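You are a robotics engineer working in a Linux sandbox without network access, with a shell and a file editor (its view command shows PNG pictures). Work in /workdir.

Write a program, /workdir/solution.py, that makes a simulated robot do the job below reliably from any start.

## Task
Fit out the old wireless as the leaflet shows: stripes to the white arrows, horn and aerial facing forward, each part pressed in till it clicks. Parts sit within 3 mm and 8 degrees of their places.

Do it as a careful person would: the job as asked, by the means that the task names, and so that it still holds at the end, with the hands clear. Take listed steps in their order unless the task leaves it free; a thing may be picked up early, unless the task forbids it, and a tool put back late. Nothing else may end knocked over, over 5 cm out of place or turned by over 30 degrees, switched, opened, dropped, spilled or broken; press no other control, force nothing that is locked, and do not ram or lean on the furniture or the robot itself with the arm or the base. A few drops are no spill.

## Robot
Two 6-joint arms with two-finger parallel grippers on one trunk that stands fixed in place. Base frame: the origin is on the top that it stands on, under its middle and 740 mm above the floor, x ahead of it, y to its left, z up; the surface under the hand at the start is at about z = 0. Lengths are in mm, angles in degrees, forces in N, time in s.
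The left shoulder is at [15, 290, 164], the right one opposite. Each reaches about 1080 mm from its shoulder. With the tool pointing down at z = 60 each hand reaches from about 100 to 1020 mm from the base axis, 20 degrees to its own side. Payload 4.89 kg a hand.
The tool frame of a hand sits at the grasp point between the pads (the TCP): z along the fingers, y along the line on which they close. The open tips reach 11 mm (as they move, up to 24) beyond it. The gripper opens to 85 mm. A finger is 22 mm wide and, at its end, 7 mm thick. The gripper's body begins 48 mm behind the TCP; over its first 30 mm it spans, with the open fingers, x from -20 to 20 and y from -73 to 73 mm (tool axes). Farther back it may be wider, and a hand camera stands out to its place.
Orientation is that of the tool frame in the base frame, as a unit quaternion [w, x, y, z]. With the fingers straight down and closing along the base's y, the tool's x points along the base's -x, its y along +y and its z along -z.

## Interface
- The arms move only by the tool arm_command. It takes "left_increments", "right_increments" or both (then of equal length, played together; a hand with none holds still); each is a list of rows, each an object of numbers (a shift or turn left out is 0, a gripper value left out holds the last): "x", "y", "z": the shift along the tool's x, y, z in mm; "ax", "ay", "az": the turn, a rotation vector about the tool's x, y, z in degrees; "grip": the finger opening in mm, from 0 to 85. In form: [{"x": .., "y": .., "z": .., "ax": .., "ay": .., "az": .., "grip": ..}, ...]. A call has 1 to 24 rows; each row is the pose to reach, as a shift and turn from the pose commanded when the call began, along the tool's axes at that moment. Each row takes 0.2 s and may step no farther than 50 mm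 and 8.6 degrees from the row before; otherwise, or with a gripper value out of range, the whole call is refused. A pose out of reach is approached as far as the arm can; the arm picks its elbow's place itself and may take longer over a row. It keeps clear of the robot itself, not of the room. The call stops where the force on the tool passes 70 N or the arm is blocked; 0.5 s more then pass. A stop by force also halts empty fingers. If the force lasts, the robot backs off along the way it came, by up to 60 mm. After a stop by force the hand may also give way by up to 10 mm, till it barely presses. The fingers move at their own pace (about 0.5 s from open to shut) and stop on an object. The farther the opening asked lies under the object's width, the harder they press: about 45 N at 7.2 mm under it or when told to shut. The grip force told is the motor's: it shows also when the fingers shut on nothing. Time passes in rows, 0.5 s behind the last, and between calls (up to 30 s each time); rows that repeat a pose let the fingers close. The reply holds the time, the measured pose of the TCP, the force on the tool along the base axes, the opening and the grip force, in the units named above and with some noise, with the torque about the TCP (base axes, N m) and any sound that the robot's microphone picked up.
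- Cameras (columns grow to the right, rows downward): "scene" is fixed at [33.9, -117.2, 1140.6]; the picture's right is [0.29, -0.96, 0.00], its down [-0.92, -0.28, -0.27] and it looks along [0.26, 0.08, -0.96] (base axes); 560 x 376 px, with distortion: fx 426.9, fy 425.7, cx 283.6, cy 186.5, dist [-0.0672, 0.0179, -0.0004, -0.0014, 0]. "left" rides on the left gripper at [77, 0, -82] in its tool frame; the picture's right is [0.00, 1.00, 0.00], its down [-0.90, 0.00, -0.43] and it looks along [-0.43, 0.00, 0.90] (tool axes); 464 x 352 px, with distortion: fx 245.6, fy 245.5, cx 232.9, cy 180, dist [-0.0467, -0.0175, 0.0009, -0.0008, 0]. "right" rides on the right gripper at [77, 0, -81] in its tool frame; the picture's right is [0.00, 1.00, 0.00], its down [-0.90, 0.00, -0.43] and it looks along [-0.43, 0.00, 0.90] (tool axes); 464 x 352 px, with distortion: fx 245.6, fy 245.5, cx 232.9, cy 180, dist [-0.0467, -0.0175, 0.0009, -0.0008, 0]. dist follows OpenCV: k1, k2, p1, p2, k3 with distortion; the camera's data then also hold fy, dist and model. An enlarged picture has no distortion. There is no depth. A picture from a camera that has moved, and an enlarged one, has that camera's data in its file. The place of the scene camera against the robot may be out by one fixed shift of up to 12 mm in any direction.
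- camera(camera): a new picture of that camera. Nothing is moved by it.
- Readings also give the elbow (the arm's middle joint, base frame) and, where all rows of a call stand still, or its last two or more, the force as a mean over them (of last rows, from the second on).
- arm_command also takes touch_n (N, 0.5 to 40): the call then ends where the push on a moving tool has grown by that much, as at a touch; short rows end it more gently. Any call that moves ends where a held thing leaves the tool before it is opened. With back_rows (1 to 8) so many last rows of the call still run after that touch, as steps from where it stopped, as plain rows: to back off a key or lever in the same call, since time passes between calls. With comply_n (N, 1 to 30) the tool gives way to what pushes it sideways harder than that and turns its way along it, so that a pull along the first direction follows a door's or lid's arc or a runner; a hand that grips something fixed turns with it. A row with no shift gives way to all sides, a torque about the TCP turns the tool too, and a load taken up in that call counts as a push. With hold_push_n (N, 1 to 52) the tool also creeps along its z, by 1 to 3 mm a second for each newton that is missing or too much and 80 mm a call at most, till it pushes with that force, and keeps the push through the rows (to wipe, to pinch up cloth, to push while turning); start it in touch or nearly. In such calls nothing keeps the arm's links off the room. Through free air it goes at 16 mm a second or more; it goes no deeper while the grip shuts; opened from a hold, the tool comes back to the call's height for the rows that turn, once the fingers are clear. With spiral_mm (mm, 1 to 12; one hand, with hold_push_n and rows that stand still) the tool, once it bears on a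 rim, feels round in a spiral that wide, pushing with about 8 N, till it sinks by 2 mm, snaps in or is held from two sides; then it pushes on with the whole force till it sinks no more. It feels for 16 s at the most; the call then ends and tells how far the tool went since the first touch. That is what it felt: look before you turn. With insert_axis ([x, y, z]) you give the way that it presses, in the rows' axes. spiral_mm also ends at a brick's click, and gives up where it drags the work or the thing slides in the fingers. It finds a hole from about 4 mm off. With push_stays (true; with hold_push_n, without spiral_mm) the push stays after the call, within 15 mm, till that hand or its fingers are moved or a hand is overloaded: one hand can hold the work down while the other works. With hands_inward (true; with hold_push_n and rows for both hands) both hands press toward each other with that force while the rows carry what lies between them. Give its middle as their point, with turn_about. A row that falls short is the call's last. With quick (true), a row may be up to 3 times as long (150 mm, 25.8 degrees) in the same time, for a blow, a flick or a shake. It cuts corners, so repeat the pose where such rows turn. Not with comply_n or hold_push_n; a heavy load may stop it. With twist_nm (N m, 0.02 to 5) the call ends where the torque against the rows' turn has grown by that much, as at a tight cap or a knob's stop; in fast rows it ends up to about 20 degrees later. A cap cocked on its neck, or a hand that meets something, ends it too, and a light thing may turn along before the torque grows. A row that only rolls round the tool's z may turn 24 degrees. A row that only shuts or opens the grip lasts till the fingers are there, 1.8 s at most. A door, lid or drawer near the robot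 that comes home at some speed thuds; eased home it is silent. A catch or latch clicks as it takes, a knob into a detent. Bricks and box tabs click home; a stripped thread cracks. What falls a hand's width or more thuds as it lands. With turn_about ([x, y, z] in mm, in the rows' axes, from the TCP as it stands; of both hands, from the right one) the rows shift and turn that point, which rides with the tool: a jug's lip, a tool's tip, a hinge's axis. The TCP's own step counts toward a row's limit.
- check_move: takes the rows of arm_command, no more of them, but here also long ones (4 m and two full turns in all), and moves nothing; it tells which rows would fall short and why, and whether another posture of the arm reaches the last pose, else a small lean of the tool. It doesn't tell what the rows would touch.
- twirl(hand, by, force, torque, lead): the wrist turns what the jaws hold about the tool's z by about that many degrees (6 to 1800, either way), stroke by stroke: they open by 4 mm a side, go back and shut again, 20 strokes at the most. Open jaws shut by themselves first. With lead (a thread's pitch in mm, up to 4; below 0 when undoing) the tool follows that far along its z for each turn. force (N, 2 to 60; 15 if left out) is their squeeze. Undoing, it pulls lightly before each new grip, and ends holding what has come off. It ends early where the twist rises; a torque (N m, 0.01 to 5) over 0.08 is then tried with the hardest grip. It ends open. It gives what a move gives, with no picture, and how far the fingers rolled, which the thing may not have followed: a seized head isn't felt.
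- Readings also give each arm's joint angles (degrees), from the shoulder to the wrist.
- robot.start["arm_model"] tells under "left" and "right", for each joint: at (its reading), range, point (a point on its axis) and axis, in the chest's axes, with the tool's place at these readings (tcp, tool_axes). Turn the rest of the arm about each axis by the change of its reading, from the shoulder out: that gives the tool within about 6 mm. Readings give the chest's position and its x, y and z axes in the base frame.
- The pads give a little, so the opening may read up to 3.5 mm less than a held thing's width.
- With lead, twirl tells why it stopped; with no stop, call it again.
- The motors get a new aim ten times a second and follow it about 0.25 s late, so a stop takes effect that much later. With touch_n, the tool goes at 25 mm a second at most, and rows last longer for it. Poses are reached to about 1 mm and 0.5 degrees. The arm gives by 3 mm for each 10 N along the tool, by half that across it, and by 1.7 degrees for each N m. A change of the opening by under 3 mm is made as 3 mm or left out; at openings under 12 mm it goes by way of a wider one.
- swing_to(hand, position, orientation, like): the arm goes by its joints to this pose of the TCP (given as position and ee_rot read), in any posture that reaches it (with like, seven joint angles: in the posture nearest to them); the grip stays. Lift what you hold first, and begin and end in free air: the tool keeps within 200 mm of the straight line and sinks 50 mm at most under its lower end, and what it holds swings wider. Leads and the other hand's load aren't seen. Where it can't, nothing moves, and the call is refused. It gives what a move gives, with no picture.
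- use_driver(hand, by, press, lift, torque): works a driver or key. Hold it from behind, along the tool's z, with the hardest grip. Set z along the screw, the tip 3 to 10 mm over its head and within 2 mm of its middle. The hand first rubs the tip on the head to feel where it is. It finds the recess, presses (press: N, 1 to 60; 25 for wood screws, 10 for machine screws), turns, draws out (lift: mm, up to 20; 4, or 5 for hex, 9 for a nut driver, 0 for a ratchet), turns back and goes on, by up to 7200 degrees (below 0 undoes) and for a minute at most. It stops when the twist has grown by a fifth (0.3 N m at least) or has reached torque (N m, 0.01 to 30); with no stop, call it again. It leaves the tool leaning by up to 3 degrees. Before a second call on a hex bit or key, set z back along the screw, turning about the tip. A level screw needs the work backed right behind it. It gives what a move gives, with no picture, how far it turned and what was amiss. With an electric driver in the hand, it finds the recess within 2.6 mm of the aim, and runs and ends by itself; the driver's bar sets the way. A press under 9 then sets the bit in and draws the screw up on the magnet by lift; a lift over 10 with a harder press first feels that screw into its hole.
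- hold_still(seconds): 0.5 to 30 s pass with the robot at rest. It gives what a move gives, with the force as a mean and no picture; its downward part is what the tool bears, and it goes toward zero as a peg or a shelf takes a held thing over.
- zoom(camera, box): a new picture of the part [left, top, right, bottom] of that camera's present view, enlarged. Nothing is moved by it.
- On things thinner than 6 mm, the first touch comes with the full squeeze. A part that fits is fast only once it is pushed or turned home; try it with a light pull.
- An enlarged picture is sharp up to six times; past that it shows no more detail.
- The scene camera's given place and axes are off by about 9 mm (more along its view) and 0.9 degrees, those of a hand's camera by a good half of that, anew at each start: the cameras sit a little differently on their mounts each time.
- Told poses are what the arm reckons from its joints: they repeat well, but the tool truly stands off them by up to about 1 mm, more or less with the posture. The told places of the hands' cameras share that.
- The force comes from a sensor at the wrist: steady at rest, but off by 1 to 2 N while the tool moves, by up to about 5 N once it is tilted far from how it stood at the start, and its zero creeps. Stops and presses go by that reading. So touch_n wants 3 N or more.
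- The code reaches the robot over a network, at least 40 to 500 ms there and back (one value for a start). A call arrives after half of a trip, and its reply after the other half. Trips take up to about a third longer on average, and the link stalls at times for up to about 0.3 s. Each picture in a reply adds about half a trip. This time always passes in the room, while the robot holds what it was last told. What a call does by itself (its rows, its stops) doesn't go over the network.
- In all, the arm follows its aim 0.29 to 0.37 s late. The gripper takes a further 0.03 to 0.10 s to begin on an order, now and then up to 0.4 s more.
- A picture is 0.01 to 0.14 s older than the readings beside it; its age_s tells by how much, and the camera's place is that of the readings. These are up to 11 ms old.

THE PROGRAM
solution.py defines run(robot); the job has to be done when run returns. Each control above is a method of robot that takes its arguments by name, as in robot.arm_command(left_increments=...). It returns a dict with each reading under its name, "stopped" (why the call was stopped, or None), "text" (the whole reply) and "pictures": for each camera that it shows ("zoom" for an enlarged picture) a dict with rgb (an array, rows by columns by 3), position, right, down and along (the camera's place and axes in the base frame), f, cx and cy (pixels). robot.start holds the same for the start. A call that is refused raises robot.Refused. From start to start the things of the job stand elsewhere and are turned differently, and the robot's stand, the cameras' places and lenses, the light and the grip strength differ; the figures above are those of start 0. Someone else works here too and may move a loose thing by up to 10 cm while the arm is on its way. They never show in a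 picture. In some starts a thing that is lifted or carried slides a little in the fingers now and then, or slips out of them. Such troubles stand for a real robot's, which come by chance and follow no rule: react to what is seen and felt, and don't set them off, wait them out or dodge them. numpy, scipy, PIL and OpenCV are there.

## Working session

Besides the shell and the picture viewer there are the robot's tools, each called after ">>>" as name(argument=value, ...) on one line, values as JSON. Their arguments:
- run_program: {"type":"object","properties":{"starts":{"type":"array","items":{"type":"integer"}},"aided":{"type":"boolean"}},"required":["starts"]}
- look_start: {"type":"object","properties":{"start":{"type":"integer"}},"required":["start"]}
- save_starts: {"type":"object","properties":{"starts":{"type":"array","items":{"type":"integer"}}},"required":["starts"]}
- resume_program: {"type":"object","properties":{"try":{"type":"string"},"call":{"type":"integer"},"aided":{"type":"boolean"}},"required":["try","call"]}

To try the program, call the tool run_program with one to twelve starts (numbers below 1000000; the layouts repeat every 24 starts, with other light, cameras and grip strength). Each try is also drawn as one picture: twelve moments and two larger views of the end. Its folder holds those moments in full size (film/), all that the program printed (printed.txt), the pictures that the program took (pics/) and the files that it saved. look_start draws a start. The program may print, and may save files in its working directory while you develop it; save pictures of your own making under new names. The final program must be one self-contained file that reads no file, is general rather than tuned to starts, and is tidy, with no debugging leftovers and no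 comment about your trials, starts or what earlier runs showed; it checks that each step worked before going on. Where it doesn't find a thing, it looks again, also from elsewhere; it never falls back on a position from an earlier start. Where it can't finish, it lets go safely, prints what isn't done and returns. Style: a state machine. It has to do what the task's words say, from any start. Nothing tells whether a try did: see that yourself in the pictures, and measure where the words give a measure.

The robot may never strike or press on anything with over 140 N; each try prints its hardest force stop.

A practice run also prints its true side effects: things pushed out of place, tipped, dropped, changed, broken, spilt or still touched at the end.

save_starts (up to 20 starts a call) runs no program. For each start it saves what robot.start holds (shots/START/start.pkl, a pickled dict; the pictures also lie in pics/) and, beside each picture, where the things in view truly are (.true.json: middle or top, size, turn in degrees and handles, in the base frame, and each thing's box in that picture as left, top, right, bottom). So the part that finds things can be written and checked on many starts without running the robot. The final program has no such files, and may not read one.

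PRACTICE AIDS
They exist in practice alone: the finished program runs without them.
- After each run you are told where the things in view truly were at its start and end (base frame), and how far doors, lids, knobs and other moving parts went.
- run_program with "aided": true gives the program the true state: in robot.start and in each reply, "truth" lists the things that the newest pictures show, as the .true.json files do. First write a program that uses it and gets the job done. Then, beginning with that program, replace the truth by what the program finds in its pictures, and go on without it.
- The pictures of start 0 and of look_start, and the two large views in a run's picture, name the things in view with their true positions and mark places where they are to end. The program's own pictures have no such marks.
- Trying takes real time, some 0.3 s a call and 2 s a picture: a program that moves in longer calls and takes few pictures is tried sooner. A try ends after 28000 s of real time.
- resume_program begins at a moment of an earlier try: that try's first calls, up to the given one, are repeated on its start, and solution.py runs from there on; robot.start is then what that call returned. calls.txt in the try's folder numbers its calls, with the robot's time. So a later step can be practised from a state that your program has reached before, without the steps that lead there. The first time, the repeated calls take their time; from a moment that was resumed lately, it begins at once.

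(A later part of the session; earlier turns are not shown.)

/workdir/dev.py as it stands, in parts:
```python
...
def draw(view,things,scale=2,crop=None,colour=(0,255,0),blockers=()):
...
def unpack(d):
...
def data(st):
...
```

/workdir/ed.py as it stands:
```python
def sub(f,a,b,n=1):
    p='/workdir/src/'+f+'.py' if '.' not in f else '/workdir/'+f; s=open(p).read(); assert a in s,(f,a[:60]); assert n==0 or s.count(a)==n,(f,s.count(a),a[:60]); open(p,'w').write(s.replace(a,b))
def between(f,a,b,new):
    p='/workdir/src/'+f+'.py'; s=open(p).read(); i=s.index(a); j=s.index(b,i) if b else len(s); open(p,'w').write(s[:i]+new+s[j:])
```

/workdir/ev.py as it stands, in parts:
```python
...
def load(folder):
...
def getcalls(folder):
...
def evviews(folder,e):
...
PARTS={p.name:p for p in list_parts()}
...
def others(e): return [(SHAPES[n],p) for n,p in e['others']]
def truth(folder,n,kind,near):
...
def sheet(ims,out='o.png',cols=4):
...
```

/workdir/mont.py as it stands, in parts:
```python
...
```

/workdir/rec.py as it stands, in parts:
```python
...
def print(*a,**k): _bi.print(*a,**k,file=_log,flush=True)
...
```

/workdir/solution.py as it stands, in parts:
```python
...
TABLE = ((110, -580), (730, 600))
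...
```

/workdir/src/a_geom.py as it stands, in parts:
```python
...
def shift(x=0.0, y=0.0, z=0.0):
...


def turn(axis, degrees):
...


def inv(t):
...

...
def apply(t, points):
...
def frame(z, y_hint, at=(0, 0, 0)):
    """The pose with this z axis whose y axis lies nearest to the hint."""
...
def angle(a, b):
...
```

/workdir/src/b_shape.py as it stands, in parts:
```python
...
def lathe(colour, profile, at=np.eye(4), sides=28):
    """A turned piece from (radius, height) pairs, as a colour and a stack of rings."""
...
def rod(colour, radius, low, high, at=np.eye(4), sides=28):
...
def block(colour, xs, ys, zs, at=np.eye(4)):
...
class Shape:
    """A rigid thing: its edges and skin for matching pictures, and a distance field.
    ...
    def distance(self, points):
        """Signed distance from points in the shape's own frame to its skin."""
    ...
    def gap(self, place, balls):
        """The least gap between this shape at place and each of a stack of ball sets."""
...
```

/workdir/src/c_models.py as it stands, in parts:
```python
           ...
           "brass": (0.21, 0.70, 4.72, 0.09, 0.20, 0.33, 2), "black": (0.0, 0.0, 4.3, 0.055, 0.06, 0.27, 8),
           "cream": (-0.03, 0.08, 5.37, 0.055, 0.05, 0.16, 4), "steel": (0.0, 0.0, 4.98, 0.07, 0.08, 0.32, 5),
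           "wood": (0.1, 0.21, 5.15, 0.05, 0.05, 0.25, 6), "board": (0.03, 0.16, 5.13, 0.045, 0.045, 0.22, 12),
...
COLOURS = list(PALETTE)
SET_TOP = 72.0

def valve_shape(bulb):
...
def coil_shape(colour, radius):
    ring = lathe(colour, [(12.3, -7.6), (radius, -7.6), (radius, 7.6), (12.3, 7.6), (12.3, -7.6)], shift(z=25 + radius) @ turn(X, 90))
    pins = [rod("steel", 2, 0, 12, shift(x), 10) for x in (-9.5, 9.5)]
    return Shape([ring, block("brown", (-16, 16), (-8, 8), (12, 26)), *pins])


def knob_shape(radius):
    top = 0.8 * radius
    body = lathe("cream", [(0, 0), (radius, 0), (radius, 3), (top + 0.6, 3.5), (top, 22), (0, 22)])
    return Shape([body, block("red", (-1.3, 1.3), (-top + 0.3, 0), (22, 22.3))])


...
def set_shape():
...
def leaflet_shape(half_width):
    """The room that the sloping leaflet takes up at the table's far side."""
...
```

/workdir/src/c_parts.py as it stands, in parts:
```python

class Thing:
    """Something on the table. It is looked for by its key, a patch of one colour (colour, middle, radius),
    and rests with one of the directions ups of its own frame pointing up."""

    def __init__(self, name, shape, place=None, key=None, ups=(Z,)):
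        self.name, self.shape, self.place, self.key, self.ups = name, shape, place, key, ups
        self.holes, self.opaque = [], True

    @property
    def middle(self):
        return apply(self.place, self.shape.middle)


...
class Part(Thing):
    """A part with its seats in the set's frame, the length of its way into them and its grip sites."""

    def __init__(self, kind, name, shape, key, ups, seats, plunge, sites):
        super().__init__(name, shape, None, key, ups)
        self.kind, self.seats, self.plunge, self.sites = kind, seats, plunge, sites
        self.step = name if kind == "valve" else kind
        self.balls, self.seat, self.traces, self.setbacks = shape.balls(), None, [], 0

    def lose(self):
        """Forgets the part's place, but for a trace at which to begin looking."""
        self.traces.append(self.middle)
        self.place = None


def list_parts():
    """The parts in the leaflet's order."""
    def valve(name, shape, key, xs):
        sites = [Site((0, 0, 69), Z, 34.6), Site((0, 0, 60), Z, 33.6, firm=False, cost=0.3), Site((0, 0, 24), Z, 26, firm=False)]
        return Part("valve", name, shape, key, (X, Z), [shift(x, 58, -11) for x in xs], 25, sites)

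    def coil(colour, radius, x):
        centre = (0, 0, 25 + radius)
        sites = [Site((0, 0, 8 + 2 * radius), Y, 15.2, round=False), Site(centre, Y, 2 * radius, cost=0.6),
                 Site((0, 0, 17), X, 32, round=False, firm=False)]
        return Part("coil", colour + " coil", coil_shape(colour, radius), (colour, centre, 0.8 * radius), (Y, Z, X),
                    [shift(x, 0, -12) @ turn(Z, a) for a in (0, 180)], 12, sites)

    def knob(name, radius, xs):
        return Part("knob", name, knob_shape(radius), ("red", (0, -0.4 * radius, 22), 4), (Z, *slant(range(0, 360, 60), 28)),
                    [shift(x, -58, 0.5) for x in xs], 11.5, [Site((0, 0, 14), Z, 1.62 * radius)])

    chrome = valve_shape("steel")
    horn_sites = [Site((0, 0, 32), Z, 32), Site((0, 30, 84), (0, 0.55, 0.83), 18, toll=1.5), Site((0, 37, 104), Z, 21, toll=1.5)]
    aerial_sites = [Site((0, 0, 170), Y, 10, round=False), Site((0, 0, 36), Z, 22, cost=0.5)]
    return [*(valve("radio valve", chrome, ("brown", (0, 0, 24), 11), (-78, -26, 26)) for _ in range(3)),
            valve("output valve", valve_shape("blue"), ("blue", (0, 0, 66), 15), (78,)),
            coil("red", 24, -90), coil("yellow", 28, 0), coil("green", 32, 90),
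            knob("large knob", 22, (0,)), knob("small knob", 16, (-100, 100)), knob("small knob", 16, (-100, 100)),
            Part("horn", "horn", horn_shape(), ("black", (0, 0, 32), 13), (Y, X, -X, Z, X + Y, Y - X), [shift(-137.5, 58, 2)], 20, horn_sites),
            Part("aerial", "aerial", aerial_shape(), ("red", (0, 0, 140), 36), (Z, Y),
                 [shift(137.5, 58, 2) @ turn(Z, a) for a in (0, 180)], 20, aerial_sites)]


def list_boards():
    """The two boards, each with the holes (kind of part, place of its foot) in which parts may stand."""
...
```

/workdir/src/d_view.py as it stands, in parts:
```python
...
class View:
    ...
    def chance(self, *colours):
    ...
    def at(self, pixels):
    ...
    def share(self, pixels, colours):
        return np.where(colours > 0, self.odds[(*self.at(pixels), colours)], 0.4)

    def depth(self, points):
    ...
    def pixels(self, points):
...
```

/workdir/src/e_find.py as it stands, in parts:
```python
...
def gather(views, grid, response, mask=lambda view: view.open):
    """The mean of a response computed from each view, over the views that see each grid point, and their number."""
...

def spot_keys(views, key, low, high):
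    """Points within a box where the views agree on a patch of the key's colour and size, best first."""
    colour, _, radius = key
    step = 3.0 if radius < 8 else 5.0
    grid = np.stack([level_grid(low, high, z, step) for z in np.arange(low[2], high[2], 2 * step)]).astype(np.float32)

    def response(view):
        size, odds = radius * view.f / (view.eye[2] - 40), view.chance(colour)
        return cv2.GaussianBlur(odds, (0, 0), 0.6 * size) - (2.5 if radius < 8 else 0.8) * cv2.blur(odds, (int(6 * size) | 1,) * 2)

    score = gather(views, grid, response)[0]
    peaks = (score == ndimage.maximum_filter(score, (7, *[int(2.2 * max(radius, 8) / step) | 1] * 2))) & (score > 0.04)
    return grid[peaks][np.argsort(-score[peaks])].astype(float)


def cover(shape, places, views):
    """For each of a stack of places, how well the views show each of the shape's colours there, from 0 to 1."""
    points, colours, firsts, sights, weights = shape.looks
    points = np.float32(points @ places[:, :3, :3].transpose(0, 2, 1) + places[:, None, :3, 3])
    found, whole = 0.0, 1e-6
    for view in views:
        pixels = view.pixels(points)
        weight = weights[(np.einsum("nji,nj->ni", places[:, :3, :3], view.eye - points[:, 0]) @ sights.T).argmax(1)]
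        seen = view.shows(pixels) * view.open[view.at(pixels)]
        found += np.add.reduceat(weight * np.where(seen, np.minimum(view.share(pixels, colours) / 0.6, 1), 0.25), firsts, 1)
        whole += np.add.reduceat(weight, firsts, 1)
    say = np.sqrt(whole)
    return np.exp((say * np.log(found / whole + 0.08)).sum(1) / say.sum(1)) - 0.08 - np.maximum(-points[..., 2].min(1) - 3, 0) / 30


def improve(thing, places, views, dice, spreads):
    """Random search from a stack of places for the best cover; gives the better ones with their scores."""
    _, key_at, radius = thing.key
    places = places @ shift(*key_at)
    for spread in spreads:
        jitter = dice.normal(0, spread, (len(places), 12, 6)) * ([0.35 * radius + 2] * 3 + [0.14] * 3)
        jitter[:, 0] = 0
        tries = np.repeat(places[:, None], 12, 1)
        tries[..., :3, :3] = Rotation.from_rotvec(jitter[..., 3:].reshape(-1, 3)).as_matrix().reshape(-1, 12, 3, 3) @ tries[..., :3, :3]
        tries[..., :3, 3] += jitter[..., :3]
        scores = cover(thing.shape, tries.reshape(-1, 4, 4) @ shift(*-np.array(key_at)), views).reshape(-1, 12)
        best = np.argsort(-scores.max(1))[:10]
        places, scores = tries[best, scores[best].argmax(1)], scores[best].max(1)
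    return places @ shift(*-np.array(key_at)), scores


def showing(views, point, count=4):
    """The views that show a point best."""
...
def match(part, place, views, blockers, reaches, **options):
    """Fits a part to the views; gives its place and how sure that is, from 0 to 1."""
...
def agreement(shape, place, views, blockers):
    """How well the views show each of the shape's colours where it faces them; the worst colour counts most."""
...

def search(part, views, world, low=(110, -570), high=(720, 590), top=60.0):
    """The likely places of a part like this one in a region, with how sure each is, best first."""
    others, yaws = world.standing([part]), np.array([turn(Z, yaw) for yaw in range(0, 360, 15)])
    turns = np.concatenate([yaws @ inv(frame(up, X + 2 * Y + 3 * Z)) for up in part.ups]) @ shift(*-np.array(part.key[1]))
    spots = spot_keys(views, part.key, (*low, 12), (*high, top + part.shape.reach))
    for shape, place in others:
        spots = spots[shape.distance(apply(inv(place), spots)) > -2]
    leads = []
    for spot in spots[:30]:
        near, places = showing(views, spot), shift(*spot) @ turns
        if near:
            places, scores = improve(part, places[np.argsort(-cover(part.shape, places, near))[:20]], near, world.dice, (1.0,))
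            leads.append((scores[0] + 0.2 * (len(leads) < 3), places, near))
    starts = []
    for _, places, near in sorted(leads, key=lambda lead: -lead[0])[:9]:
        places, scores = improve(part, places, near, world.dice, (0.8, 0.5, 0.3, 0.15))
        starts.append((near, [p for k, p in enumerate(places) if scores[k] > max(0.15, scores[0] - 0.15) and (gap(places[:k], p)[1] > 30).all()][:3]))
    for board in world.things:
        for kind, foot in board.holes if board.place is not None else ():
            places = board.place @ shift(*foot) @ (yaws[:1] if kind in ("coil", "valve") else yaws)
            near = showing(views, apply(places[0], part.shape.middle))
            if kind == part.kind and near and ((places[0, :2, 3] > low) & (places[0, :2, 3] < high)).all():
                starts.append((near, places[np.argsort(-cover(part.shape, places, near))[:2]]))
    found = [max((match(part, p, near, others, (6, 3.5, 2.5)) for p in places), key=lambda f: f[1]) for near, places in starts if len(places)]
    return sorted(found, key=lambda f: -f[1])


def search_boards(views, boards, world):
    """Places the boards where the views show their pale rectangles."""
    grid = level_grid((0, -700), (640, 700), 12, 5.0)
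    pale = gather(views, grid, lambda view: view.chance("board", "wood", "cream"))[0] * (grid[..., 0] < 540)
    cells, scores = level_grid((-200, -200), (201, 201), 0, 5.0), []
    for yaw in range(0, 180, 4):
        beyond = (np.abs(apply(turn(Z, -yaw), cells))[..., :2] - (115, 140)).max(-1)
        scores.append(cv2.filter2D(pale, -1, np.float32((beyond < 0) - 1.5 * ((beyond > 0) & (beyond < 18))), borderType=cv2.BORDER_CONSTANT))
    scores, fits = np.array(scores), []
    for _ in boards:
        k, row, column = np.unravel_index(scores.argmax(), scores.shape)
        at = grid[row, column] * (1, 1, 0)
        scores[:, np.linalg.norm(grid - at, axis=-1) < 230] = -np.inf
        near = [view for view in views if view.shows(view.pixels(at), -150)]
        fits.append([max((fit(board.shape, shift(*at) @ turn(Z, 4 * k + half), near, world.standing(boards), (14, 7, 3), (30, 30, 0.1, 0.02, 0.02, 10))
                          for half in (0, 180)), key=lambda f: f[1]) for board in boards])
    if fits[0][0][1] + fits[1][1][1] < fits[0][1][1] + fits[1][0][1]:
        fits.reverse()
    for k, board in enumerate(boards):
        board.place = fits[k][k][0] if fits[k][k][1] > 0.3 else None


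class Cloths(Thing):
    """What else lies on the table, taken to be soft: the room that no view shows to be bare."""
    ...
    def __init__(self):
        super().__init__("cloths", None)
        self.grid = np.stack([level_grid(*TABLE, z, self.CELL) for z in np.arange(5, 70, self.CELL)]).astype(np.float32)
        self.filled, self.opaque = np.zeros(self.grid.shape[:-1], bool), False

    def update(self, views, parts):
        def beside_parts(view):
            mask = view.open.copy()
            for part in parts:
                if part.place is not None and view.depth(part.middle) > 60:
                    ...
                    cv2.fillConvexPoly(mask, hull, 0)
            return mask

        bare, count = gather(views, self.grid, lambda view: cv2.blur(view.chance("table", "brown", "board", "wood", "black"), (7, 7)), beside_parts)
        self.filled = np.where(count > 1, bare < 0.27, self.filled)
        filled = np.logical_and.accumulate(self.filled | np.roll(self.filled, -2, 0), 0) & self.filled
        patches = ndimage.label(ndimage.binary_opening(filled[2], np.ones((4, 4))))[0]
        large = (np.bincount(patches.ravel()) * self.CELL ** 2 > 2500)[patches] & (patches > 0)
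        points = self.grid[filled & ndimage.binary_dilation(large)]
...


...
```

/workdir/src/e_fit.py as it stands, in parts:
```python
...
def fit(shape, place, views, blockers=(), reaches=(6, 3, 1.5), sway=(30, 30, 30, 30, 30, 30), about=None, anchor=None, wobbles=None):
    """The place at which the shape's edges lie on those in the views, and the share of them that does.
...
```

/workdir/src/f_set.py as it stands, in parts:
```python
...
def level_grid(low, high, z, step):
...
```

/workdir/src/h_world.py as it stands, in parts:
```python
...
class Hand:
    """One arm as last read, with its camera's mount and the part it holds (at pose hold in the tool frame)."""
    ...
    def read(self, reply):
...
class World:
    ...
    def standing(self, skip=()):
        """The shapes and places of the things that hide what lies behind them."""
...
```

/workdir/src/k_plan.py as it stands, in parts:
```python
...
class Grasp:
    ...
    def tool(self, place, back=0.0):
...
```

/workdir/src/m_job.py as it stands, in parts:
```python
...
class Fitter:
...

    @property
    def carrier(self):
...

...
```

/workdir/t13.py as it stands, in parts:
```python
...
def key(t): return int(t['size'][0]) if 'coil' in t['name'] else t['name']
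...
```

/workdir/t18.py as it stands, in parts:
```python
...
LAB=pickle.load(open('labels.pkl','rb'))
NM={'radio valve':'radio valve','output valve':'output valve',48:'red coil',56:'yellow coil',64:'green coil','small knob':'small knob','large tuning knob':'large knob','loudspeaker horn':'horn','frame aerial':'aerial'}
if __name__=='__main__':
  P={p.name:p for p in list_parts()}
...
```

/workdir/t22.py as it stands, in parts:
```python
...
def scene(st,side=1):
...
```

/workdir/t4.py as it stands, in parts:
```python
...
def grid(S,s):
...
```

View /workdir/o.png

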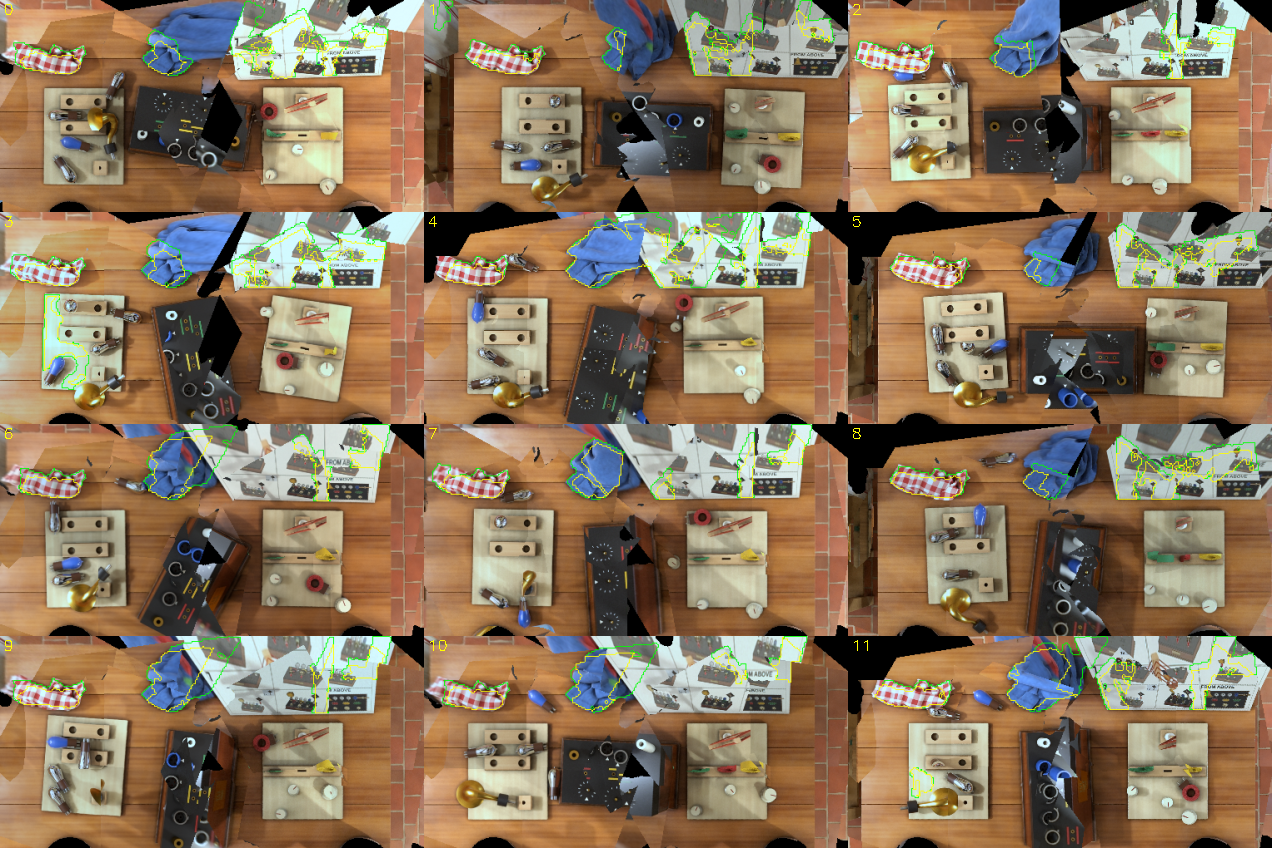

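```bash
cd /workdir && export OMP_NUM_THREADS=1 OPENBLAS_NUM_THREADS=1 && python - <<'E'
from ed import *
sub('e_find','''    def update(self, views, parts):
''','''    def update(self, views, parts, furniture):
''')
sub('e_find','''        self.filled = np.where(count > 1, bare < 0.27, self.filled)
''','''        self.filled = np.where(count > 1, bare < 0.27, self.filled)
        for thing in furniture:
            self.filled[:, thing.shape.distance(apply(inv(thing.place), self.grid[0])) < 4] = False
''')
E
cat > t31.py <<'E'
from ev import *
for f in('runs/012_start0','runs/012_start2','runs/012_start1'):
    C=getcalls(f)
    for e in load(f):
        if e['name']=='track' and 'coil' in e['part'] and len(e['views'])==1 and angle(e['before'][:3,2],Z)<8:
            p=PARTS[e['part']]; V=evviews(f,e); k=e['n']
            while 'left_position' not in C[k][2]: k-=1
            h=Hand(V[0].hand.name,C[0][2]); h.read(C[k][2]); about=h.tool@shift(z=12); t=truth(f,e['n'],'coil',apply(e['before'],p.shape.middle))
            if t['tilt']>6: continue
            T,ed=fit(p.shape,e['before'],V,others(e),(5,3,2,1.5),(3,.8,3,3,4,3),about,wobbles=[.15]); a=agreement(p.shape,T,V,others(e))
            print(f[-1],e['n'],e['part'],f"edges {ed:.2f} agree {a:.2f}",apply(T,p.shape.middle)-t['centre'],round(angle(T[:3,2],Z),1),t['tilt'])
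E
python t31.py
```

```text
0 383 yellow coil edges 0.66 agree 0.38 [0.42 0.13 1.61] 2.0 0
0 394 yellow coil edges 0.49 agree 0.90 [ 0.52  5.93 -1.34] 0.1 3
0 401 yellow coil edges 0.61 agree 0.24 [ 2.36 -1.2   2.79] 4.3 4
0 453 yellow coil edges 0.69 agree 0.22 [ 2.34 -0.61  1.38] 0.9 3
0 467 yellow coil edges 0.60 agree 0.23 [ 2.24 -0.81  1.6 ] 3.4 4
0 510 yellow coil edges 0.63 agree 0.17 [ 3.27 -0.58  1.81] 4.0 1
0 547 yellow coil edges 0.64 agree 0.17 [1.51 0.09 2.46] 3.1 1
0 611 yellow coil edges 0.55 agree 0.67 [ 0.87 -0.22  1.6 ] 0.1 1
0 634 green coil edges 0.69 agree 0.99 [-0.87 -0.43  0.92] 1.3 0
0 639 green coil edges 0.64 agree 0.93 [-0.31 -0.49  1.08] 0.6 1
2 324 red coil edges 0.68 agree 1.02 [-1.04  0.45  2.19] 2.7 1
2 328 red coil edges 0.62 agree 1.01 [1.93 0.04 2.14] 1.4 2
2 349 yellow coil edges 0.64 agree 0.57 [-0.69  0.61  1.93] 1.2 0
2 353 yellow coil edges 0.58 agree 0.49 [-1.14  1.02  1.94] 1.0 2
1 343 red coil edges 0.49 agree 0.43 [-1.49 -0.5   2.42] 1.1 1
1 360 red coil edges 0.48 agree 0.42 [-0.61 -0.09  2.36] 0.6 1
1 389 yellow coil edges 0.64 agree 0.63 [-1.6   0.01  2.29] 1.6 0
1 392 yellow coil edges 0.68 agree 0.73 [-1.13  1.12  2.27] 0.1 1
1 411 green coil edges 0.72 agree 0.42 [-0.85  0.25  1.77] 2.2 0
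1 414 green coil edges 0.73 agree 0.43 [-1.85  0.42  1.43] 0.3 2
```

```bash
cd /workdir && export OMP_NUM_THREADS=1 OPENBLAS_NUM_THREADS=1 && cat > t31.py <<'E'
from ev import *
from t13 import key
from t18 import NM,LAB
def shp(colour,R,w=7.6,cz=25,top=26,low=12,pin=0,hx=16,hy=8,ri=12.3):
    ring=lathe(colour,[(ri,-w),(R,-w),(R,w),(ri,w),(ri,-w)],shift(z=cz+round(R/4)*4)@turn(X,90))
    return Shape([ring,block('brown',(-hx,hx),(-hy,hy),(low,top)),*[rod('steel',2,pin,low,shift(x),10) for x in(-9.5,9.5)]])
cases=[]
for st in (0,1,3,4,5,6,11):
    D=data(st)
    for (t,vs),(T,q) in zip(D['close'],LAB[st]):
        if NM[key(t)]=='red coil' and t['tilt']>45: cases.append((t,[unpack(v) for v in vs],T))
print(len(cases))
def score(**k):
    s=shp('red',k.pop('R',24),**k); r=[fit(s,T,V,(),(3,1.5,1.2)) for t,V,T in cases]
    e=np.mean([(apply(P,s.middle)-t['centre'])@P[:3,2] for (P,q),(t,V,T) in zip(r,cases)])
    return f"{np.mean([q for P,q in r]):.3f}/{e:.1f}"
for name,vals in dict(R=(23.5,24,24.5),w=(7.2,7.6,8),cz=(24,25,26,27),top=(24,25,26),low=(11,12,13),pin=(-1,0,1),hx=(15.5,16,16.5),ri=(12,12.3,12.6)).items():
    print(name,[(v,score(**{name:v})) for v in vals],flush=True)
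E
python t31.py
```

```text
7
R [(23.5, '0.771/0.8'), (24, '0.766/1.3'), (24.5, '0.739/1.9')]
w [(7.2, '0.772/1.3'), (7.6, '0.766/1.3'), (8, '0.763/1.4')]
cz [(24, '0.686/1.8'), (25, '0.766/1.3'), (26, '0.785/1.2'), (27, '0.730/1.1')]
top [(24, '0.690/1.4'), (25, '0.736/1.4'), (26, '0.766/1.3')]
low [(11, '0.793/1.6'), (12, '0.766/1.3'), (13, '0.701/1.4')]
pin [(-1, '0.764/0.9'), (0, '0.766/1.3'), (1, '0.766/1.9')]
hx [(15.5, '0.792/1.3'), (16, '0.766/1.3'), (16.5, '0.733/1.3')]
ri [(12, '0.765/1.3'), (12.3, '0.766/1.3'), (12.6, '0.766/1.3')]
```

```bash
cd /workdir && export OMP_NUM_THREADS=1 OPENBLAS_NUM_THREADS=1 && python - <<'E'
from ed import *
between('c_models','    ring = lathe(colour, [(12.3','def knob_shape','''    rim = radius - 0.3
    ring = lathe(colour, [(12.3, -7.6), (rim, -7.6), (rim, 7.6), (12.3, 7.6), (12.3, -7.6)], shift(z=26 + radius) @ turn(X, 90))
    pins = [rod("steel", 2, 0, 12, shift(x), 10) for x in (-9.5, 9.5)]
    return Shape([ring, block("brown", (-15.7, 15.7), (-8, 8), (12, 26.7)), *pins])


''')
sub('c_parts','centre = (0, 0, 25 + radius)','centre = (0, 0, 26 + radius)')
sub('c_parts','(0, 0, 8 + 2 * radius)','(0, 0, 9 + 2 * radius)')
E
time python t19.py 0 1 2 3 4 5 6 7 8 9 10 11
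```

```text
0 22s vb 0.6 -0.4 | cb 1.1 -0.1 | hor 0.64(4,9) 0.33X | aer 0.55(2,0) 0.18X | red 0.76(2,1) 0.33X | yel 0.55(1,1) 0.14X | gre 0.53(1,1) 0.11X | out 0.79(1,1) 0.23X | rad 0.65(0,1) 0.60(3,3) 0.59(1,5) 0.40X | lar 0.23X 0.23X | sma 0.74(1,3) 0.35X 0.29X
1 20s vb 0.4 0.0 | cb 1.2 0.4 | hor 0.67(2,0) 0.22X | aer 0.49(2,0) 0.20X | red 0.76(3,1) 0.47X | yel 0.58(1,1) 0.09X | gre 0.43(2,0) 0.14X | out 0.73(2,0) 0.48X | rad 0.65(3,1) 0.61(2,1) 0.57(1,1) 0.46X | lar 0.77(1,2) 0.29X | sma 0.59(1,4) 0.58(1,1) 0.34X
2 22s vb 0.9 0.2 | cb 0.1 0.0 | hor 0.77(1,0) 0.33X | aer 0.57(1,0) 0.22X | red 0.58(1,2) 0.29X | yel 0.36(0,1) 0.18X | gre 0.52(22,103) 0.42(2,0) | out 0.68(2,2) 0.33X | rad 0.62(3,3) 0.61(1,3) 0.59(2,3) 0.21X | lar 0.39X 0.23X | sma 0.73(1,3) 0.73(1,3) 0.29X
3 23s vb 1.8 -0.4 | cb 0.7 0.2 | hor 0.55(6,8) 0.33X | aer 0.50(1,0) 0.21X | red 0.68(2,2) 0.32X | yel 0.53(0,2) 0.14X | gre 0.56(1,1) 0.09X | out 0.72(1,2) 0.46X | rad 0.59(2,2) 0.58(2,1) 0.57(1,3) 0.30X | lar 0.74(1,1) 0.33X | sma 0.69(2,1) 0.52X 0.33X
4 24s vb 0.8 -0.3 | cb 1.0 0.5 | hor 0.54(4,3) 0.44X | aer 0.51(1,0) 0.28X | red 0.80(2,0) 0.43X | yel 0.40(1,1) 0.16X | gre 0.54(2,0) 0.28(23,106) | out 0.82(2,0) 0.44X | rad 0.67(1,4) 0.67(2,1) 0.60(1,5) 0.24X | lar 0.70(2,3) 0.31X | sma 0.74(1,2) 0.31X 0.26X
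5 24s vb 0.1 -0.3 | cb 1.3 0.3 | hor 0.73(2,1) 0.38X | aer 0.53(2,0) 0.28X | red 0.85(2,1) 0.24X | yel 0.57(1,1) 0.16X | gre 0.60(2,1) 0.16X | out 0.80(1,0) 0.46X | rad 0.71(1,1) 0.68(1,3) 0.39X 0.23X | lar 0.75(1,2) 0.37X | sma 0.75(1,2) 0.74(1,1) 0.48X
6 20s vb 0.5 0.1 | cb 0.4 -0.2 | hor 0.72(2,0) 0.20X | aer 0.49(1,0) 0.18X | red 0.76(1,1) 0.38X | yel 0.38(1,1) 0.16X | gre 0.60(2,0) 0.23(25,99) | out 0.78(1,1) 0.28X | rad 0.66(2,6) 0.59(1,1) 0.44(8,10) 0.25X | lar 0.35X 0.27X | sma 0.62(1,2) 0.33X 0.32X
7 18s vb 0.7 -0.3 | cb 0.5 0.0 | hor 0.44(3,4) 0.37X | aer 0.50(1,0) 0.18X | red 0.78(2,1) 0.43X | yel 0.37(0,1) 0.16X | gre 0.56(2,1) 0.09X | out 0.60(1,5) 0.40X | rad 0.66(1,25) 0.62(1,10) 0.51(5,1) 0.28X | lar 0.73(2,1) 0.31X | sma 0.69X 0.66(1,4) 0.21X
8 21s vb 0.6 0.3 | cb 1.3 -0.0 | hor 0.65(2,1) 0.35X | aer 0.51(1,0) 0.18X | red 0.68(2,1) 0.28X | yel 0.52(1,0) 0.14X | gre 0.53(2,0) 0.12X | out 0.79(1,0) 0.28X | rad 0.64(1,3) 0.59(2,6) 0.59(2,2) 0.32X | lar 0.76(1,2) 0.34X | sma 0.74(2,1) 0.69(2,3) 0.19X
9 20s vb 19.5 -0.5 | cb 1.1 -0.1 | hor 0.45X 0.19(15,6) | aer 0.53(2,0) 0.14X | red 0.57(18,7) 0.42X | yel 0.37(1,1) 0.15X | gre 0.61(2,0) 0.09X | out 0.44X 0.32X | rad 0.40X 0.34(6,119) 0.33(22,95) 0.25(8,157) | lar 0.73(1,1) 0.29X | sma 0.52X 0.29X 0.26X
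10 23s vb 0.4 -0.1 | cb 0.5 -0.0 | hor 0.74(2,0) 0.34X | aer 0.54(0,0) 0.21X | red 0.69(0,1) 0.32X | yel 0.40(1,1) 0.14X | gre 0.58(2,1) 0.10X | out 0.79(1,1) 0.37X | rad 0.69(1,2) 0.61(3,1) 0.27X 0.26X | lar 0.72(1,1) 0.29X | sma 0.35X 0.34X 0.00X
11 24s vb 0.4 -0.0 | cb 0.0 -0.1 | hor 0.51(9,4) 0.18X | aer 0.54(1,0) 0.12X | red 0.81(1,1) 0.31X | yel 0.49(0,0) 0.12X | gre 0.52(2,1) 0.11X | out 0.82(1,1) 0.40X | rad 0.68(1,2) 0.55(1,7) 0.53(0,0) 0.35X | lar 0.82(1,1) 0.33X | sma 0.77(1,2) 0.71(1,3) 0.48X
real	2m11.939s
user	4m13.603s
sys	0m5.717s
```

```bash
cd /workdir && export OMP_NUM_THREADS=1 OPENBLAS_NUM_THREADS=1 && cat > t32.py <<'E'
from dev import *
from t13 import key
from t18 import NM,LAB
import t22
ims=[]
for st in (0,2,3,4,6,10):
    D,W,H,P=t22.scene(st); V=[unpack(d) for d in D['survey']]
    spots=spot_keys(V,P[7].key,(110,-570,12),(720,590,85))
    for p in P[7:10]:
        if p.place is None: print(st,p.name,'no label'); continue
        k=apply(p.place,p.key[1]); d=np.linalg.norm(spots-k,axis=1); r=np.flatnonzero(d<14); near=showing(V,k)
        q=match(p,p.place,near,W.standing([p]),(3.5,2.5))[1]
        print(st,p.name,p.middle.round(),'tilt',p.truth['tilt'],'rank',r[:1],len(spots),'q',round(q,2),'cover',cover(p.shape,p.place[None],near).round(2))
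        if not len(r) or r[0]>8:
            for v in near[:2]:
                u=tuple(map(float,v.pixels(p.middle))); s=int(60*v.f/v.depth(p.middle))
                ims.append(cv2.resize(cv2.getRectSubPix(v.rgb,(s,s),u),(130,130))); ims.append(cv2.resize(cv2.getRectSubPix(np.uint8(255*np.dstack([v.chance('red'),v.chance('cream'),v.chance('board','wood')])),(s,s),u),(130,130)))
import ev; ev.sheet(ims,'o.png',8)
E
python t32.py
```

```text
0 large knob [ 181. -323.   20.] tilt 28 rank [8] 358 q 0.53 cover [0.3]
0 small knob [ 289. -236.   23.] tilt 0 rank [7] 358 q 0.74 cover [0.63]
0 small knob [ 217. -160.   23.] tilt 0 rank [6] 358 q 0.62 cover [0.37]
2 large knob [ 180. -279.   19.] tilt 27 rank [50] 318 q 0.73 cover [0.77]
2 small knob [ 201. -185.   23.] tilt 0 rank [20] 318 q 0.73 cover [0.76]
2 small knob [ 389. -147.   23.] tilt 0 rank [22] 318 q 0.69 cover [0.53]
3 large knob [ 267. -318.   23.] tilt 0 rank [4] 387 q 0.74 cover [0.74]
3 small knob [ 207. -215.   23.] tilt 0 rank [17] 387 q 0.69 cover [0.64]
3 small knob [ 433. -146.   18.] tilt 35 rank [96] 387 q 0.62 cover [0.53]
4 large knob [ 188. -325.   20.] tilt 27 rank [14] 291 q 0.7 cover [0.65]
4 small knob [ 263. -292.   23.] tilt 0 rank [0] 291 q 0.74 cover [0.77]
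4 small knob [ 389. -104.   11.] tilt 0 rank [26] 291 q 0.49 cover [0.19]
6 large knob [ 197. -370.   20.] tilt 29 rank [82] 294 q 0.75 cover [0.6]
6 small knob [ 273. -173.   23.] tilt 0 rank [27] 294 q 0.62 cover [0.42]
6 small knob [ 209. -164.   23.] tilt 0 rank [107] 294 q 0.47 cover [0.25]
10 large knob [ 262. -375.   20.] tilt 27 rank [16] 385 q 0.75 cover [0.6]
10 small knob [ 277. -262.   23.] tilt 0 rank [6] 385 q 0.73 cover [0.49]
10 small knob [ 217. -165.   23.] tilt 0 rank [57] 385 q 0.37 cover [0.16]
```

View /workdir/o.png

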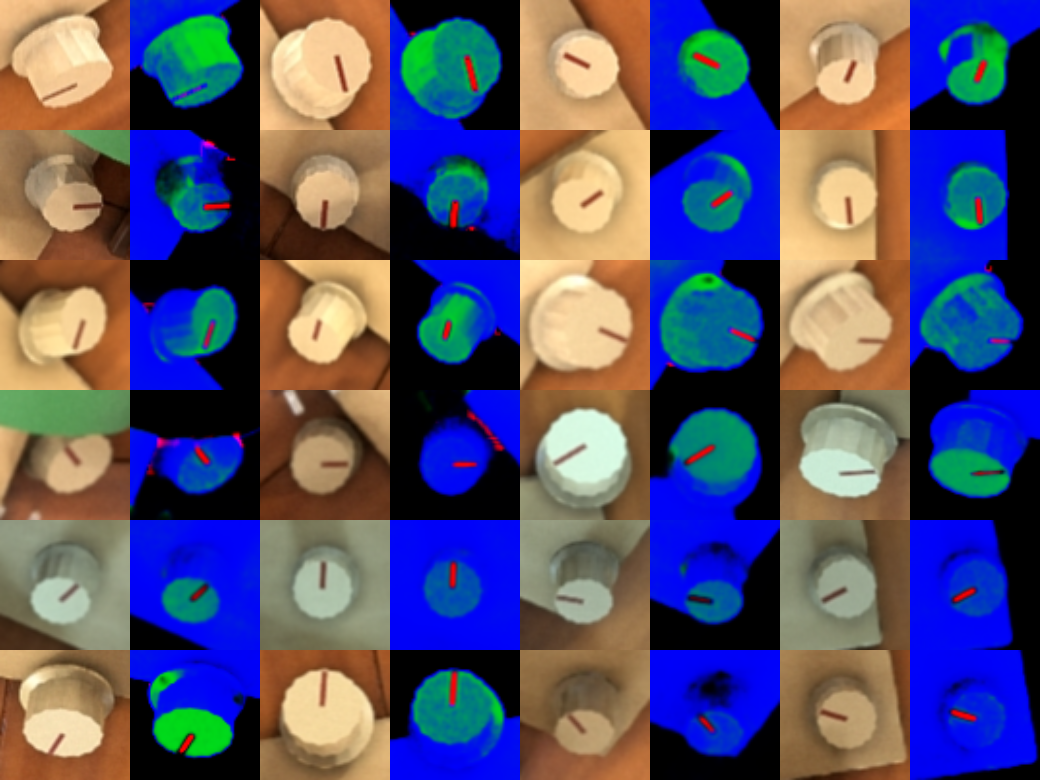

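```bash
cd /workdir && export OMP_NUM_THREADS=1 OPENBLAS_NUM_THREADS=1 && python - <<'E'
from ed import *
between('e_find','def spot_keys','def cover','''def spot_keys(views, key, low, high):
    """Points within a box where the views agree on a patch of the key's colour and size, best first.

    A very small patch is a line on a pale ground."""
    colour, _, radius = key
    step = 3.0 if radius < 8 else 5.0
    grid = np.stack([level_grid(low, high, z, step) for z in np.arange(low[2], high[2], 1.5 * step)]).astype(np.float32)

    def response(view):
        size, odds = radius * view.f / (view.eye[2] - 40), view.chance(colour)
        patch, around = cv2.GaussianBlur(odds, (0, 0), 0.6 * size), (int(6 * size) | 1,) * 2
        if radius < 8:
            pale = cv2.GaussianBlur(view.chance("cream", "board", "wood") + odds, (0, 0), size)
            return 1.5 * (patch - 2 * cv2.blur(odds, around)) * np.clip(2.5 * pale - 1.2, 0, 1)
        return patch - 0.8 * cv2.blur(odds, around)

    score = gather(views, grid, response)[0]
    peaks = (score == ndimage.maximum_filter(score, (9, *[int(2.2 * max(radius, 8) / step) | 1] * 2))) & (score > 0.03)
    return grid[peaks][np.argsort(-score[peaks])].astype(float)


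''')
sub('e_find','''def improve(thing, places, views, dice, spreads):''','''def improve(shape, key, places, views, dice, spreads):''')
sub('e_find','_, key_at, radius = thing.key','_, key_at, radius = key')
sub('e_find','scores = cover(thing.shape, tries','scores = cover(shape, tries')
between('e_find','def search(','    for board in world.things:','''def key_leads(part, key, views, world, low, high):
    """For the best patches of the key's colour in a box: the views that show each, and a few places for the part there."""
    yaws, leads, starts = np.array([turn(Z, yaw) for yaw in range(0, 360, 15)]), [], []
    turns = np.concatenate([yaws @ inv(frame(up, X + 2 * Y + 3 * Z)) for up in part.ups]) @ shift(*-np.array(key[1]))
    spots = spot_keys(views, key, low, high)
    for thing in world.things:
        if thing.place is not None and thing is not part and thing.name != "unseen":
            spots = spots[thing.shape.distance(apply(inv(thing.place), spots)) > (2 if isinstance(thing, Part) else -3)]
    for spot in spots[:24]:
        near, places = showing(views, spot), shift(*spot) @ turns
        if near:
            places, scores = improve(part.shape, key, places[np.argsort(-cover(part.shape, places, near))[:20]], near, world.dice, (1.0,))
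            leads.append((scores[0] + 0.3 * 0.75 ** len(leads), places, near))
    for _, places, near in sorted(leads, key=lambda lead: -lead[0])[:7]:
        places, scores = improve(part.shape, key, places, near, world.dice, (0.8, 0.5, 0.3, 0.15))
        places = [p for k, p in enumerate(places) if scores[k] > max(0.1, scores[0] - 0.15) and (gap(places[:k], p)[1] > 30).all()][:3]
        if part.kind == "knob" and places:
            places.append(places[0] @ shift(*key[1]) @ turn(Z, 180) @ shift(*-np.array(key[1])))
        starts.append((near, places))
    return starts


def search(part, views, world, low=TABLE[0], high=TABLE[1], top=60.0):
    """The likely places of a part like this one in a region, with how sure each is, best first."""
    others, yaws = world.standing([part]), np.array([turn(Z, yaw) for yaw in range(0, 360, 15)])
    starts = [start for key in part.keys for start in key_leads(part, key, views, world, (*low, 12), (*high, top + part.shape.reach))]
''')
sub('e_find','''    return sorted(found, key=lambda f: -f[1])''','''    taken = [thing.middle for thing in world.things if isinstance(thing, Part) and thing.place is not None and thing is not part]
    return sorted((f for f in found if all(np.linalg.norm(apply(f[0], part.shape.middle) - middle) > 16 for middle in taken)), key=lambda f: -f[1])''')
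between('c_parts','class Thing','    @property','''class Thing:
    """Something on the table; its place is None while it is not known."""

    def __init__(self, name, shape, place=None, opaque=True):
        self.name, self.shape, self.place, self.opaque, self.holes = name, shape, place, opaque, []

''')
sub('c_parts','''    """A part with its seats in the set's frame, the length of its way into them and its grip sites."""

    def __init__(self, kind, name, shape, key, ups, seats, plunge, sites):
        super().__init__(name, shape, None, key, ups)
        self.kind, self.seats, self.plunge, self.sites = kind, seats, plunge, sites''','''    """A part with its seats in the set's frame, the length of its way into them and its grip sites.

    It is looked for by its keys, patches of one colour (colour, middle, radius),
    and rests with one of the directions ups of its own frame pointing up."""

    def __init__(self, kind, name, shape, keys, ups, seats, plunge, sites):
        super().__init__(name, shape)
        self.kind, self.keys, self.ups, self.seats, self.plunge, self.sites = kind, keys, ups, seats, plunge, sites''')
sub('c_parts','def valve(name, shape, key, xs)','def valve(name, shape, bulb, xs)')
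sub('c_parts','Part("valve", name, shape, key, (X, Z)','Part("valve", name, shape, [("brown", (0, 0, 24), 11), (bulb, (0, 0, 66), 15)], (X, Z)')
sub('c_parts','chrome, ("brown", (0, 0, 24), 11),','chrome, "steel",')
sub('c_parts','valve_shape("blue"), ("blue", (0, 0, 66), 15),','valve_shape("blue"), "blue",')
sub('c_parts','(colour, centre, 0.8 * radius)','[(colour, centre, 0.8 * radius)]')
sub('c_parts','("red", (0, -0.4 * radius, 22), 4)','[("red", (0, -0.4 * radius, 22), 4)]')
sub('c_parts','("black", (0, 0, 32), 13)','[("black", (0, 0, 32), 13), ("brass", (0, -10, 125), 32)]')
sub('c_parts','("red", (0, 0, 140), 36)','[("red", (0, 0, 140), 36)]')
sub('c_models','"cream": (-0.03, 0.08, 5.37, 0.055, 0.05, 0.16, 4)','"cream": (-0.02, 0.085, 5.32, 0.055, 0.05, 0.22, 6)')
sub('e_find','''super().__init__("cloths", None)''','''super().__init__("cloths", None, opaque=False)''')
sub('e_find','''self.filled, self.opaque = np.zeros(self.grid.shape[:-1], bool), False''','''self.filled = np.zeros(self.grid.shape[:-1], bool)''')
sub('d_view','''        return np.where(colours > 0, self.odds[(*self.at(pixels), colours)], 0.4)''','''        """How much each pixel looks like its colour; in the shade some materials pass for others."""
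        cells = self.at(pixels)
        return np.where(colours > 0, self.odds[(*cells, colours)] + 0.2 * self.odds[(*cells, SHADED[colours])] * (SHADED[colours] > 0), 0.4)''')
sub('c_models','SET_TOP = 72.0','''SHADED = np.array([COLOURS.index({"cream": "board", "brown": "black"}.get(colour, "other")) for colour in COLOURS])
SET_TOP = 72.0''')
E
cat > t19.py <<'E'
from dev import *
from t13 import key
from t18 import NM,LAB
def test(st):
    D=data(st); V=[unpack(v) for v in D['survey']]; W=World([]); B=list_boards(); P=list_parts(); o=[]; K=Cloths()
    W.things=[Thing('set',set_shape(),D['set']),Thing('leaflet',leaflet_shape(245),shift(y=[t for t in D['truth'] if t['name']=='leaflet'][0]['centre'][1]))]+B+P
    t0=time.time(); search_boards(V,B,W)
    for p in sorted(P,key=lambda p:('horn','aerial','coil','valve','knob').index(p.kind)-.5*(p.name=='output valve')):
        if p.name=='large knob': K.update(V,P,W.things[:4]); W.things.append(K)
        F=search(p,V,W); tr=[(T,t) for (t,vs),(T,q) in zip(D['close'],LAB[st]) if NM[key(t)]==p.name]; r=''
        for i,(T,q) in enumerate(F[:4]):
            c=apply(T,p.shape.middle); d=[np.linalg.norm(c-t['centre']) for _,t in tr]; k=np.argmin(d); a=angle(T[:3,2],tr[k][0][:3,2]) if p.kind!='knob' else gap(T,tr[k][0])[1]
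            if d[k]<14:
                p.place=T; r+=f"{q:.2f}({d[k]:.0f},{a:.0f})"; break
            r+=f'{q:.2f}X '
        if 'X' in r or q<.45 or d[k]>4 or a>10: o.append(p.name[:3]+' '+r)
    return f"{st} {time.time()-t0:.0f}s "+' | '.join(o)
if __name__=='__main__':
    from multiprocessing import Pool
    for r in Pool(2).imap(test,list(map(int,sys.argv[1:]))): print(r,flush=True)
E
time python t19.py 0 1 2 3 4 5 6 7 8 10 11
```

```text
0 36s 
1 35s gre 0.44(2,0)
2 39s yel 0.36(0,1) | gre 0.45(2,0)
3 43s hor 0.54(7,8)
4 41s yel 0.39(1,2)
5 41s 
6 32s yel 0.36(1,1)
7 34s hor 0.65X 0.44(3,4) | yel 0.37(0,1) | rad 0.65(1,25)
8 39s 
10 35s yel 0.40(1,1) | rad 0.25X 0.24X 0.21X 0.21X  | sma 0.00X 0.00X 0.00X 0.00X 
11 37s red 0.39X 0.32X 0.31(14,54)
real	3m45.654s
user	6m44.466s
sys	0m6.706s
```

```bash
cd /workdir && export OMP_NUM_THREADS=1 OPENBLAS_NUM_THREADS=1 && cat > t32.py <<'E'
from dev import *
import t22,ev
ims=[]
for st,names in ((11,['red coil']),(10,['small knob','radio valve']),(7,['horn'])):
    D,W,H,P=t22.scene(st); V=[unpack(d) for d in D['survey']]
    for p in P:
        if p.name not in names: continue
        near=showing(V,p.middle); q=match(p,p.place,near,W.standing([p]),(3.5,2.5))[1]; rk=[]
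        for key in p.keys:
            spots=spot_keys(V,key,(110,-570,12),(720,590,60+p.shape.reach)); rk.append(np.flatnonzero(np.linalg.norm(spots-apply(p.place,key[1]),axis=1)<max(14,key[2]))[:1].tolist())
        print(st,p.name,p.middle.round(),p.truth['centre'],'rank',rk,'q',round(q,2),'cover',cover(p.shape,p.place[None],near).round(2),len(near))
        if q<.55 or p.kind in('coil','horn'): ims+=[draw(v,[(p.shape,p.place)],2,200) for v in near[:3]]
ev.sheet(ims,'o.png',6)
E
python t32.py
```

```text
11 red coil [ 277. -360.   20.] [278.0, -359.0, 20.0] rank [[]] q 0.8 cover [0.87] 4
10 radio valve [296. 246.  16.] [296.0, 245.0, 16.0] rank [[18], [16]] q 0.55 cover [0.35] 4
10 radio valve [396. 312.  25.] [397.0, 312.0, 28.0] rank [[0], []] q 0.6 cover [0.62] 4
10 radio valve [388. 456.  27.] [388.0, 457.0, 28.0] rank [[2], []] q 0.69 cover [0.64] 4
10 small knob [ 277. -262.   23.] [277.0, -262.0, 23.0] rank [[0]] q 0.78 cover [0.7] 3
10 small knob [ 217. -165.   23.] [217.0, -164.0, 23.0] rank [[12]] q 0.56 cover [0.5] 2
7 horn [251. 311. 101.] [253.0, 310.0, 101.0] rank [[42], [0]] q 0.76 cover [0.53] 4
```

View /workdir/o.png

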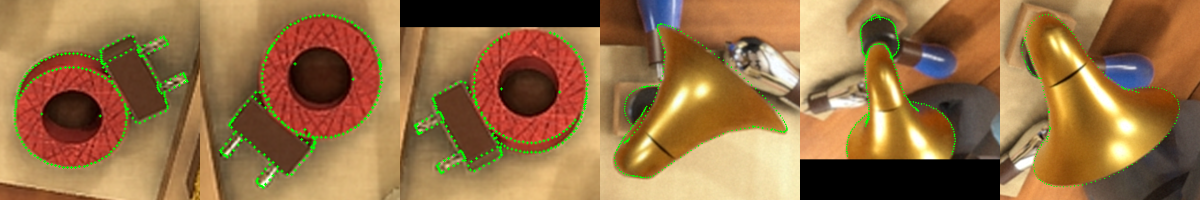

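```bash
cd /workdir && export OMP_NUM_THREADS=1 OPENBLAS_NUM_THREADS=1 && python - <<'E'
from ed import *
sub('e_find','''        patch, around = cv2.GaussianBlur''','''        if radius > 18:
            odds = cv2.morphologyEx(odds, cv2.MORPH_CLOSE, np.ones((int(1.3 * size) | 1,) * 2))
        patch, around = cv2.GaussianBlur''')
between('e_find','def key_leads','    for _, places, near in sorted','''def key_leads(part, key, views, world, low, high, count):
    """For the best patches of the key's colour in a box: the views that show each, and a few places for the part there."""
    yaws, leads, starts = np.array([turn(Z, yaw) for yaw in range(0, 360, 15)]), [], []
    turns = np.concatenate([yaws @ inv(frame(up, X + 2 * Y + 3 * Z)) for up in part.ups]) @ shift(*-np.array(key[1]))
    spots = spot_keys(views, key, low, high)
    ranks = np.arange(len(spots), dtype=float)
    for thing in world.things:
        if thing.place is not None and thing is not part and (thing.opaque or isinstance(thing, Cloths)):
            inside = thing.shape.distance(apply(inv(thing.place), spots)) < (2 if isinstance(thing, Part) else -3)
            ranks[inside] += np.inf if thing.opaque else 40
    for spot in spots[np.argsort(ranks)[:min(3 * count, np.isfinite(ranks).sum())]]:
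        near, places = showing(views, spot), shift(*spot) @ turns
        if near:
            places, scores = improve(part.shape, key, places[np.argsort(-cover(part.shape, places, near))[:20]], near, world.dice, (1.0,))
            leads.append((scores[0] + 0.3 * 0.75 ** len(leads), places, near))
''')
sub('e_find','key=lambda lead: -lead[0])[:7]','key=lambda lead: -lead[0])[:count]')
sub('e_find','high=TABLE[1], top=60.0):','high=TABLE[1], top=60.0, count=6):')
sub('e_find','(*high, top + part.shape.reach))]','(*high, top + part.shape.reach), count)]')
between('e_find','    found = [max((match(','def search_boards','''    found = [(*max((match(part, p, near, others, (6, 3.5, 2.5)) for p in places), key=lambda f: f[1]), near) for near, places in starts if len(places)]
    found.sort(key=lambda f: -f[1])
    for k, (place, quality, near) in enumerate(found[:4] if part.shape.reach > 55 else ()):
        found[k] = *max((place, quality), match(part, place, near, others, (12, 8, 5, 3.5, 2.5)), key=lambda f: f[1]), near
    taken = [thing.middle for thing in world.things if isinstance(thing, Part) and thing.place is not None and thing is not part]
    found = [f[:2] for f in found if all(np.linalg.norm(apply(f[0], part.shape.middle) - middle) > 16 for middle in taken)]
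    return sorted(found, key=lambda f: -f[1])


''')
sub('t19.py',"        if p.name=='large knob': K.update(V,P,W.things[:4]); W.things.append(K)\n","        if p.name in('horn','large knob'): K.update(V,P,W.things[:4]); W.things.append(K)\n")
sub('t19.py',"F=search(p,V,W); tr","F=search(p,V,W); F=F if F and F[0][1]>.35 else search(p,V,W,count=16); tr")
E
time python t19.py 7 10 11 3
```

```text
7 40s yel 0.37(0,1) | rad 0.63(1,25)
10 42s yel 0.39(1,1) | rad 0.45X 0.27X 0.26X 0.24X  | sma 0.23X 0.17X 0.00X 0.00X 
11 39s 
3 41s hor 0.55(6,8)
real	1m23.317s
user	2m37.422s
sys	0m3.350s
```

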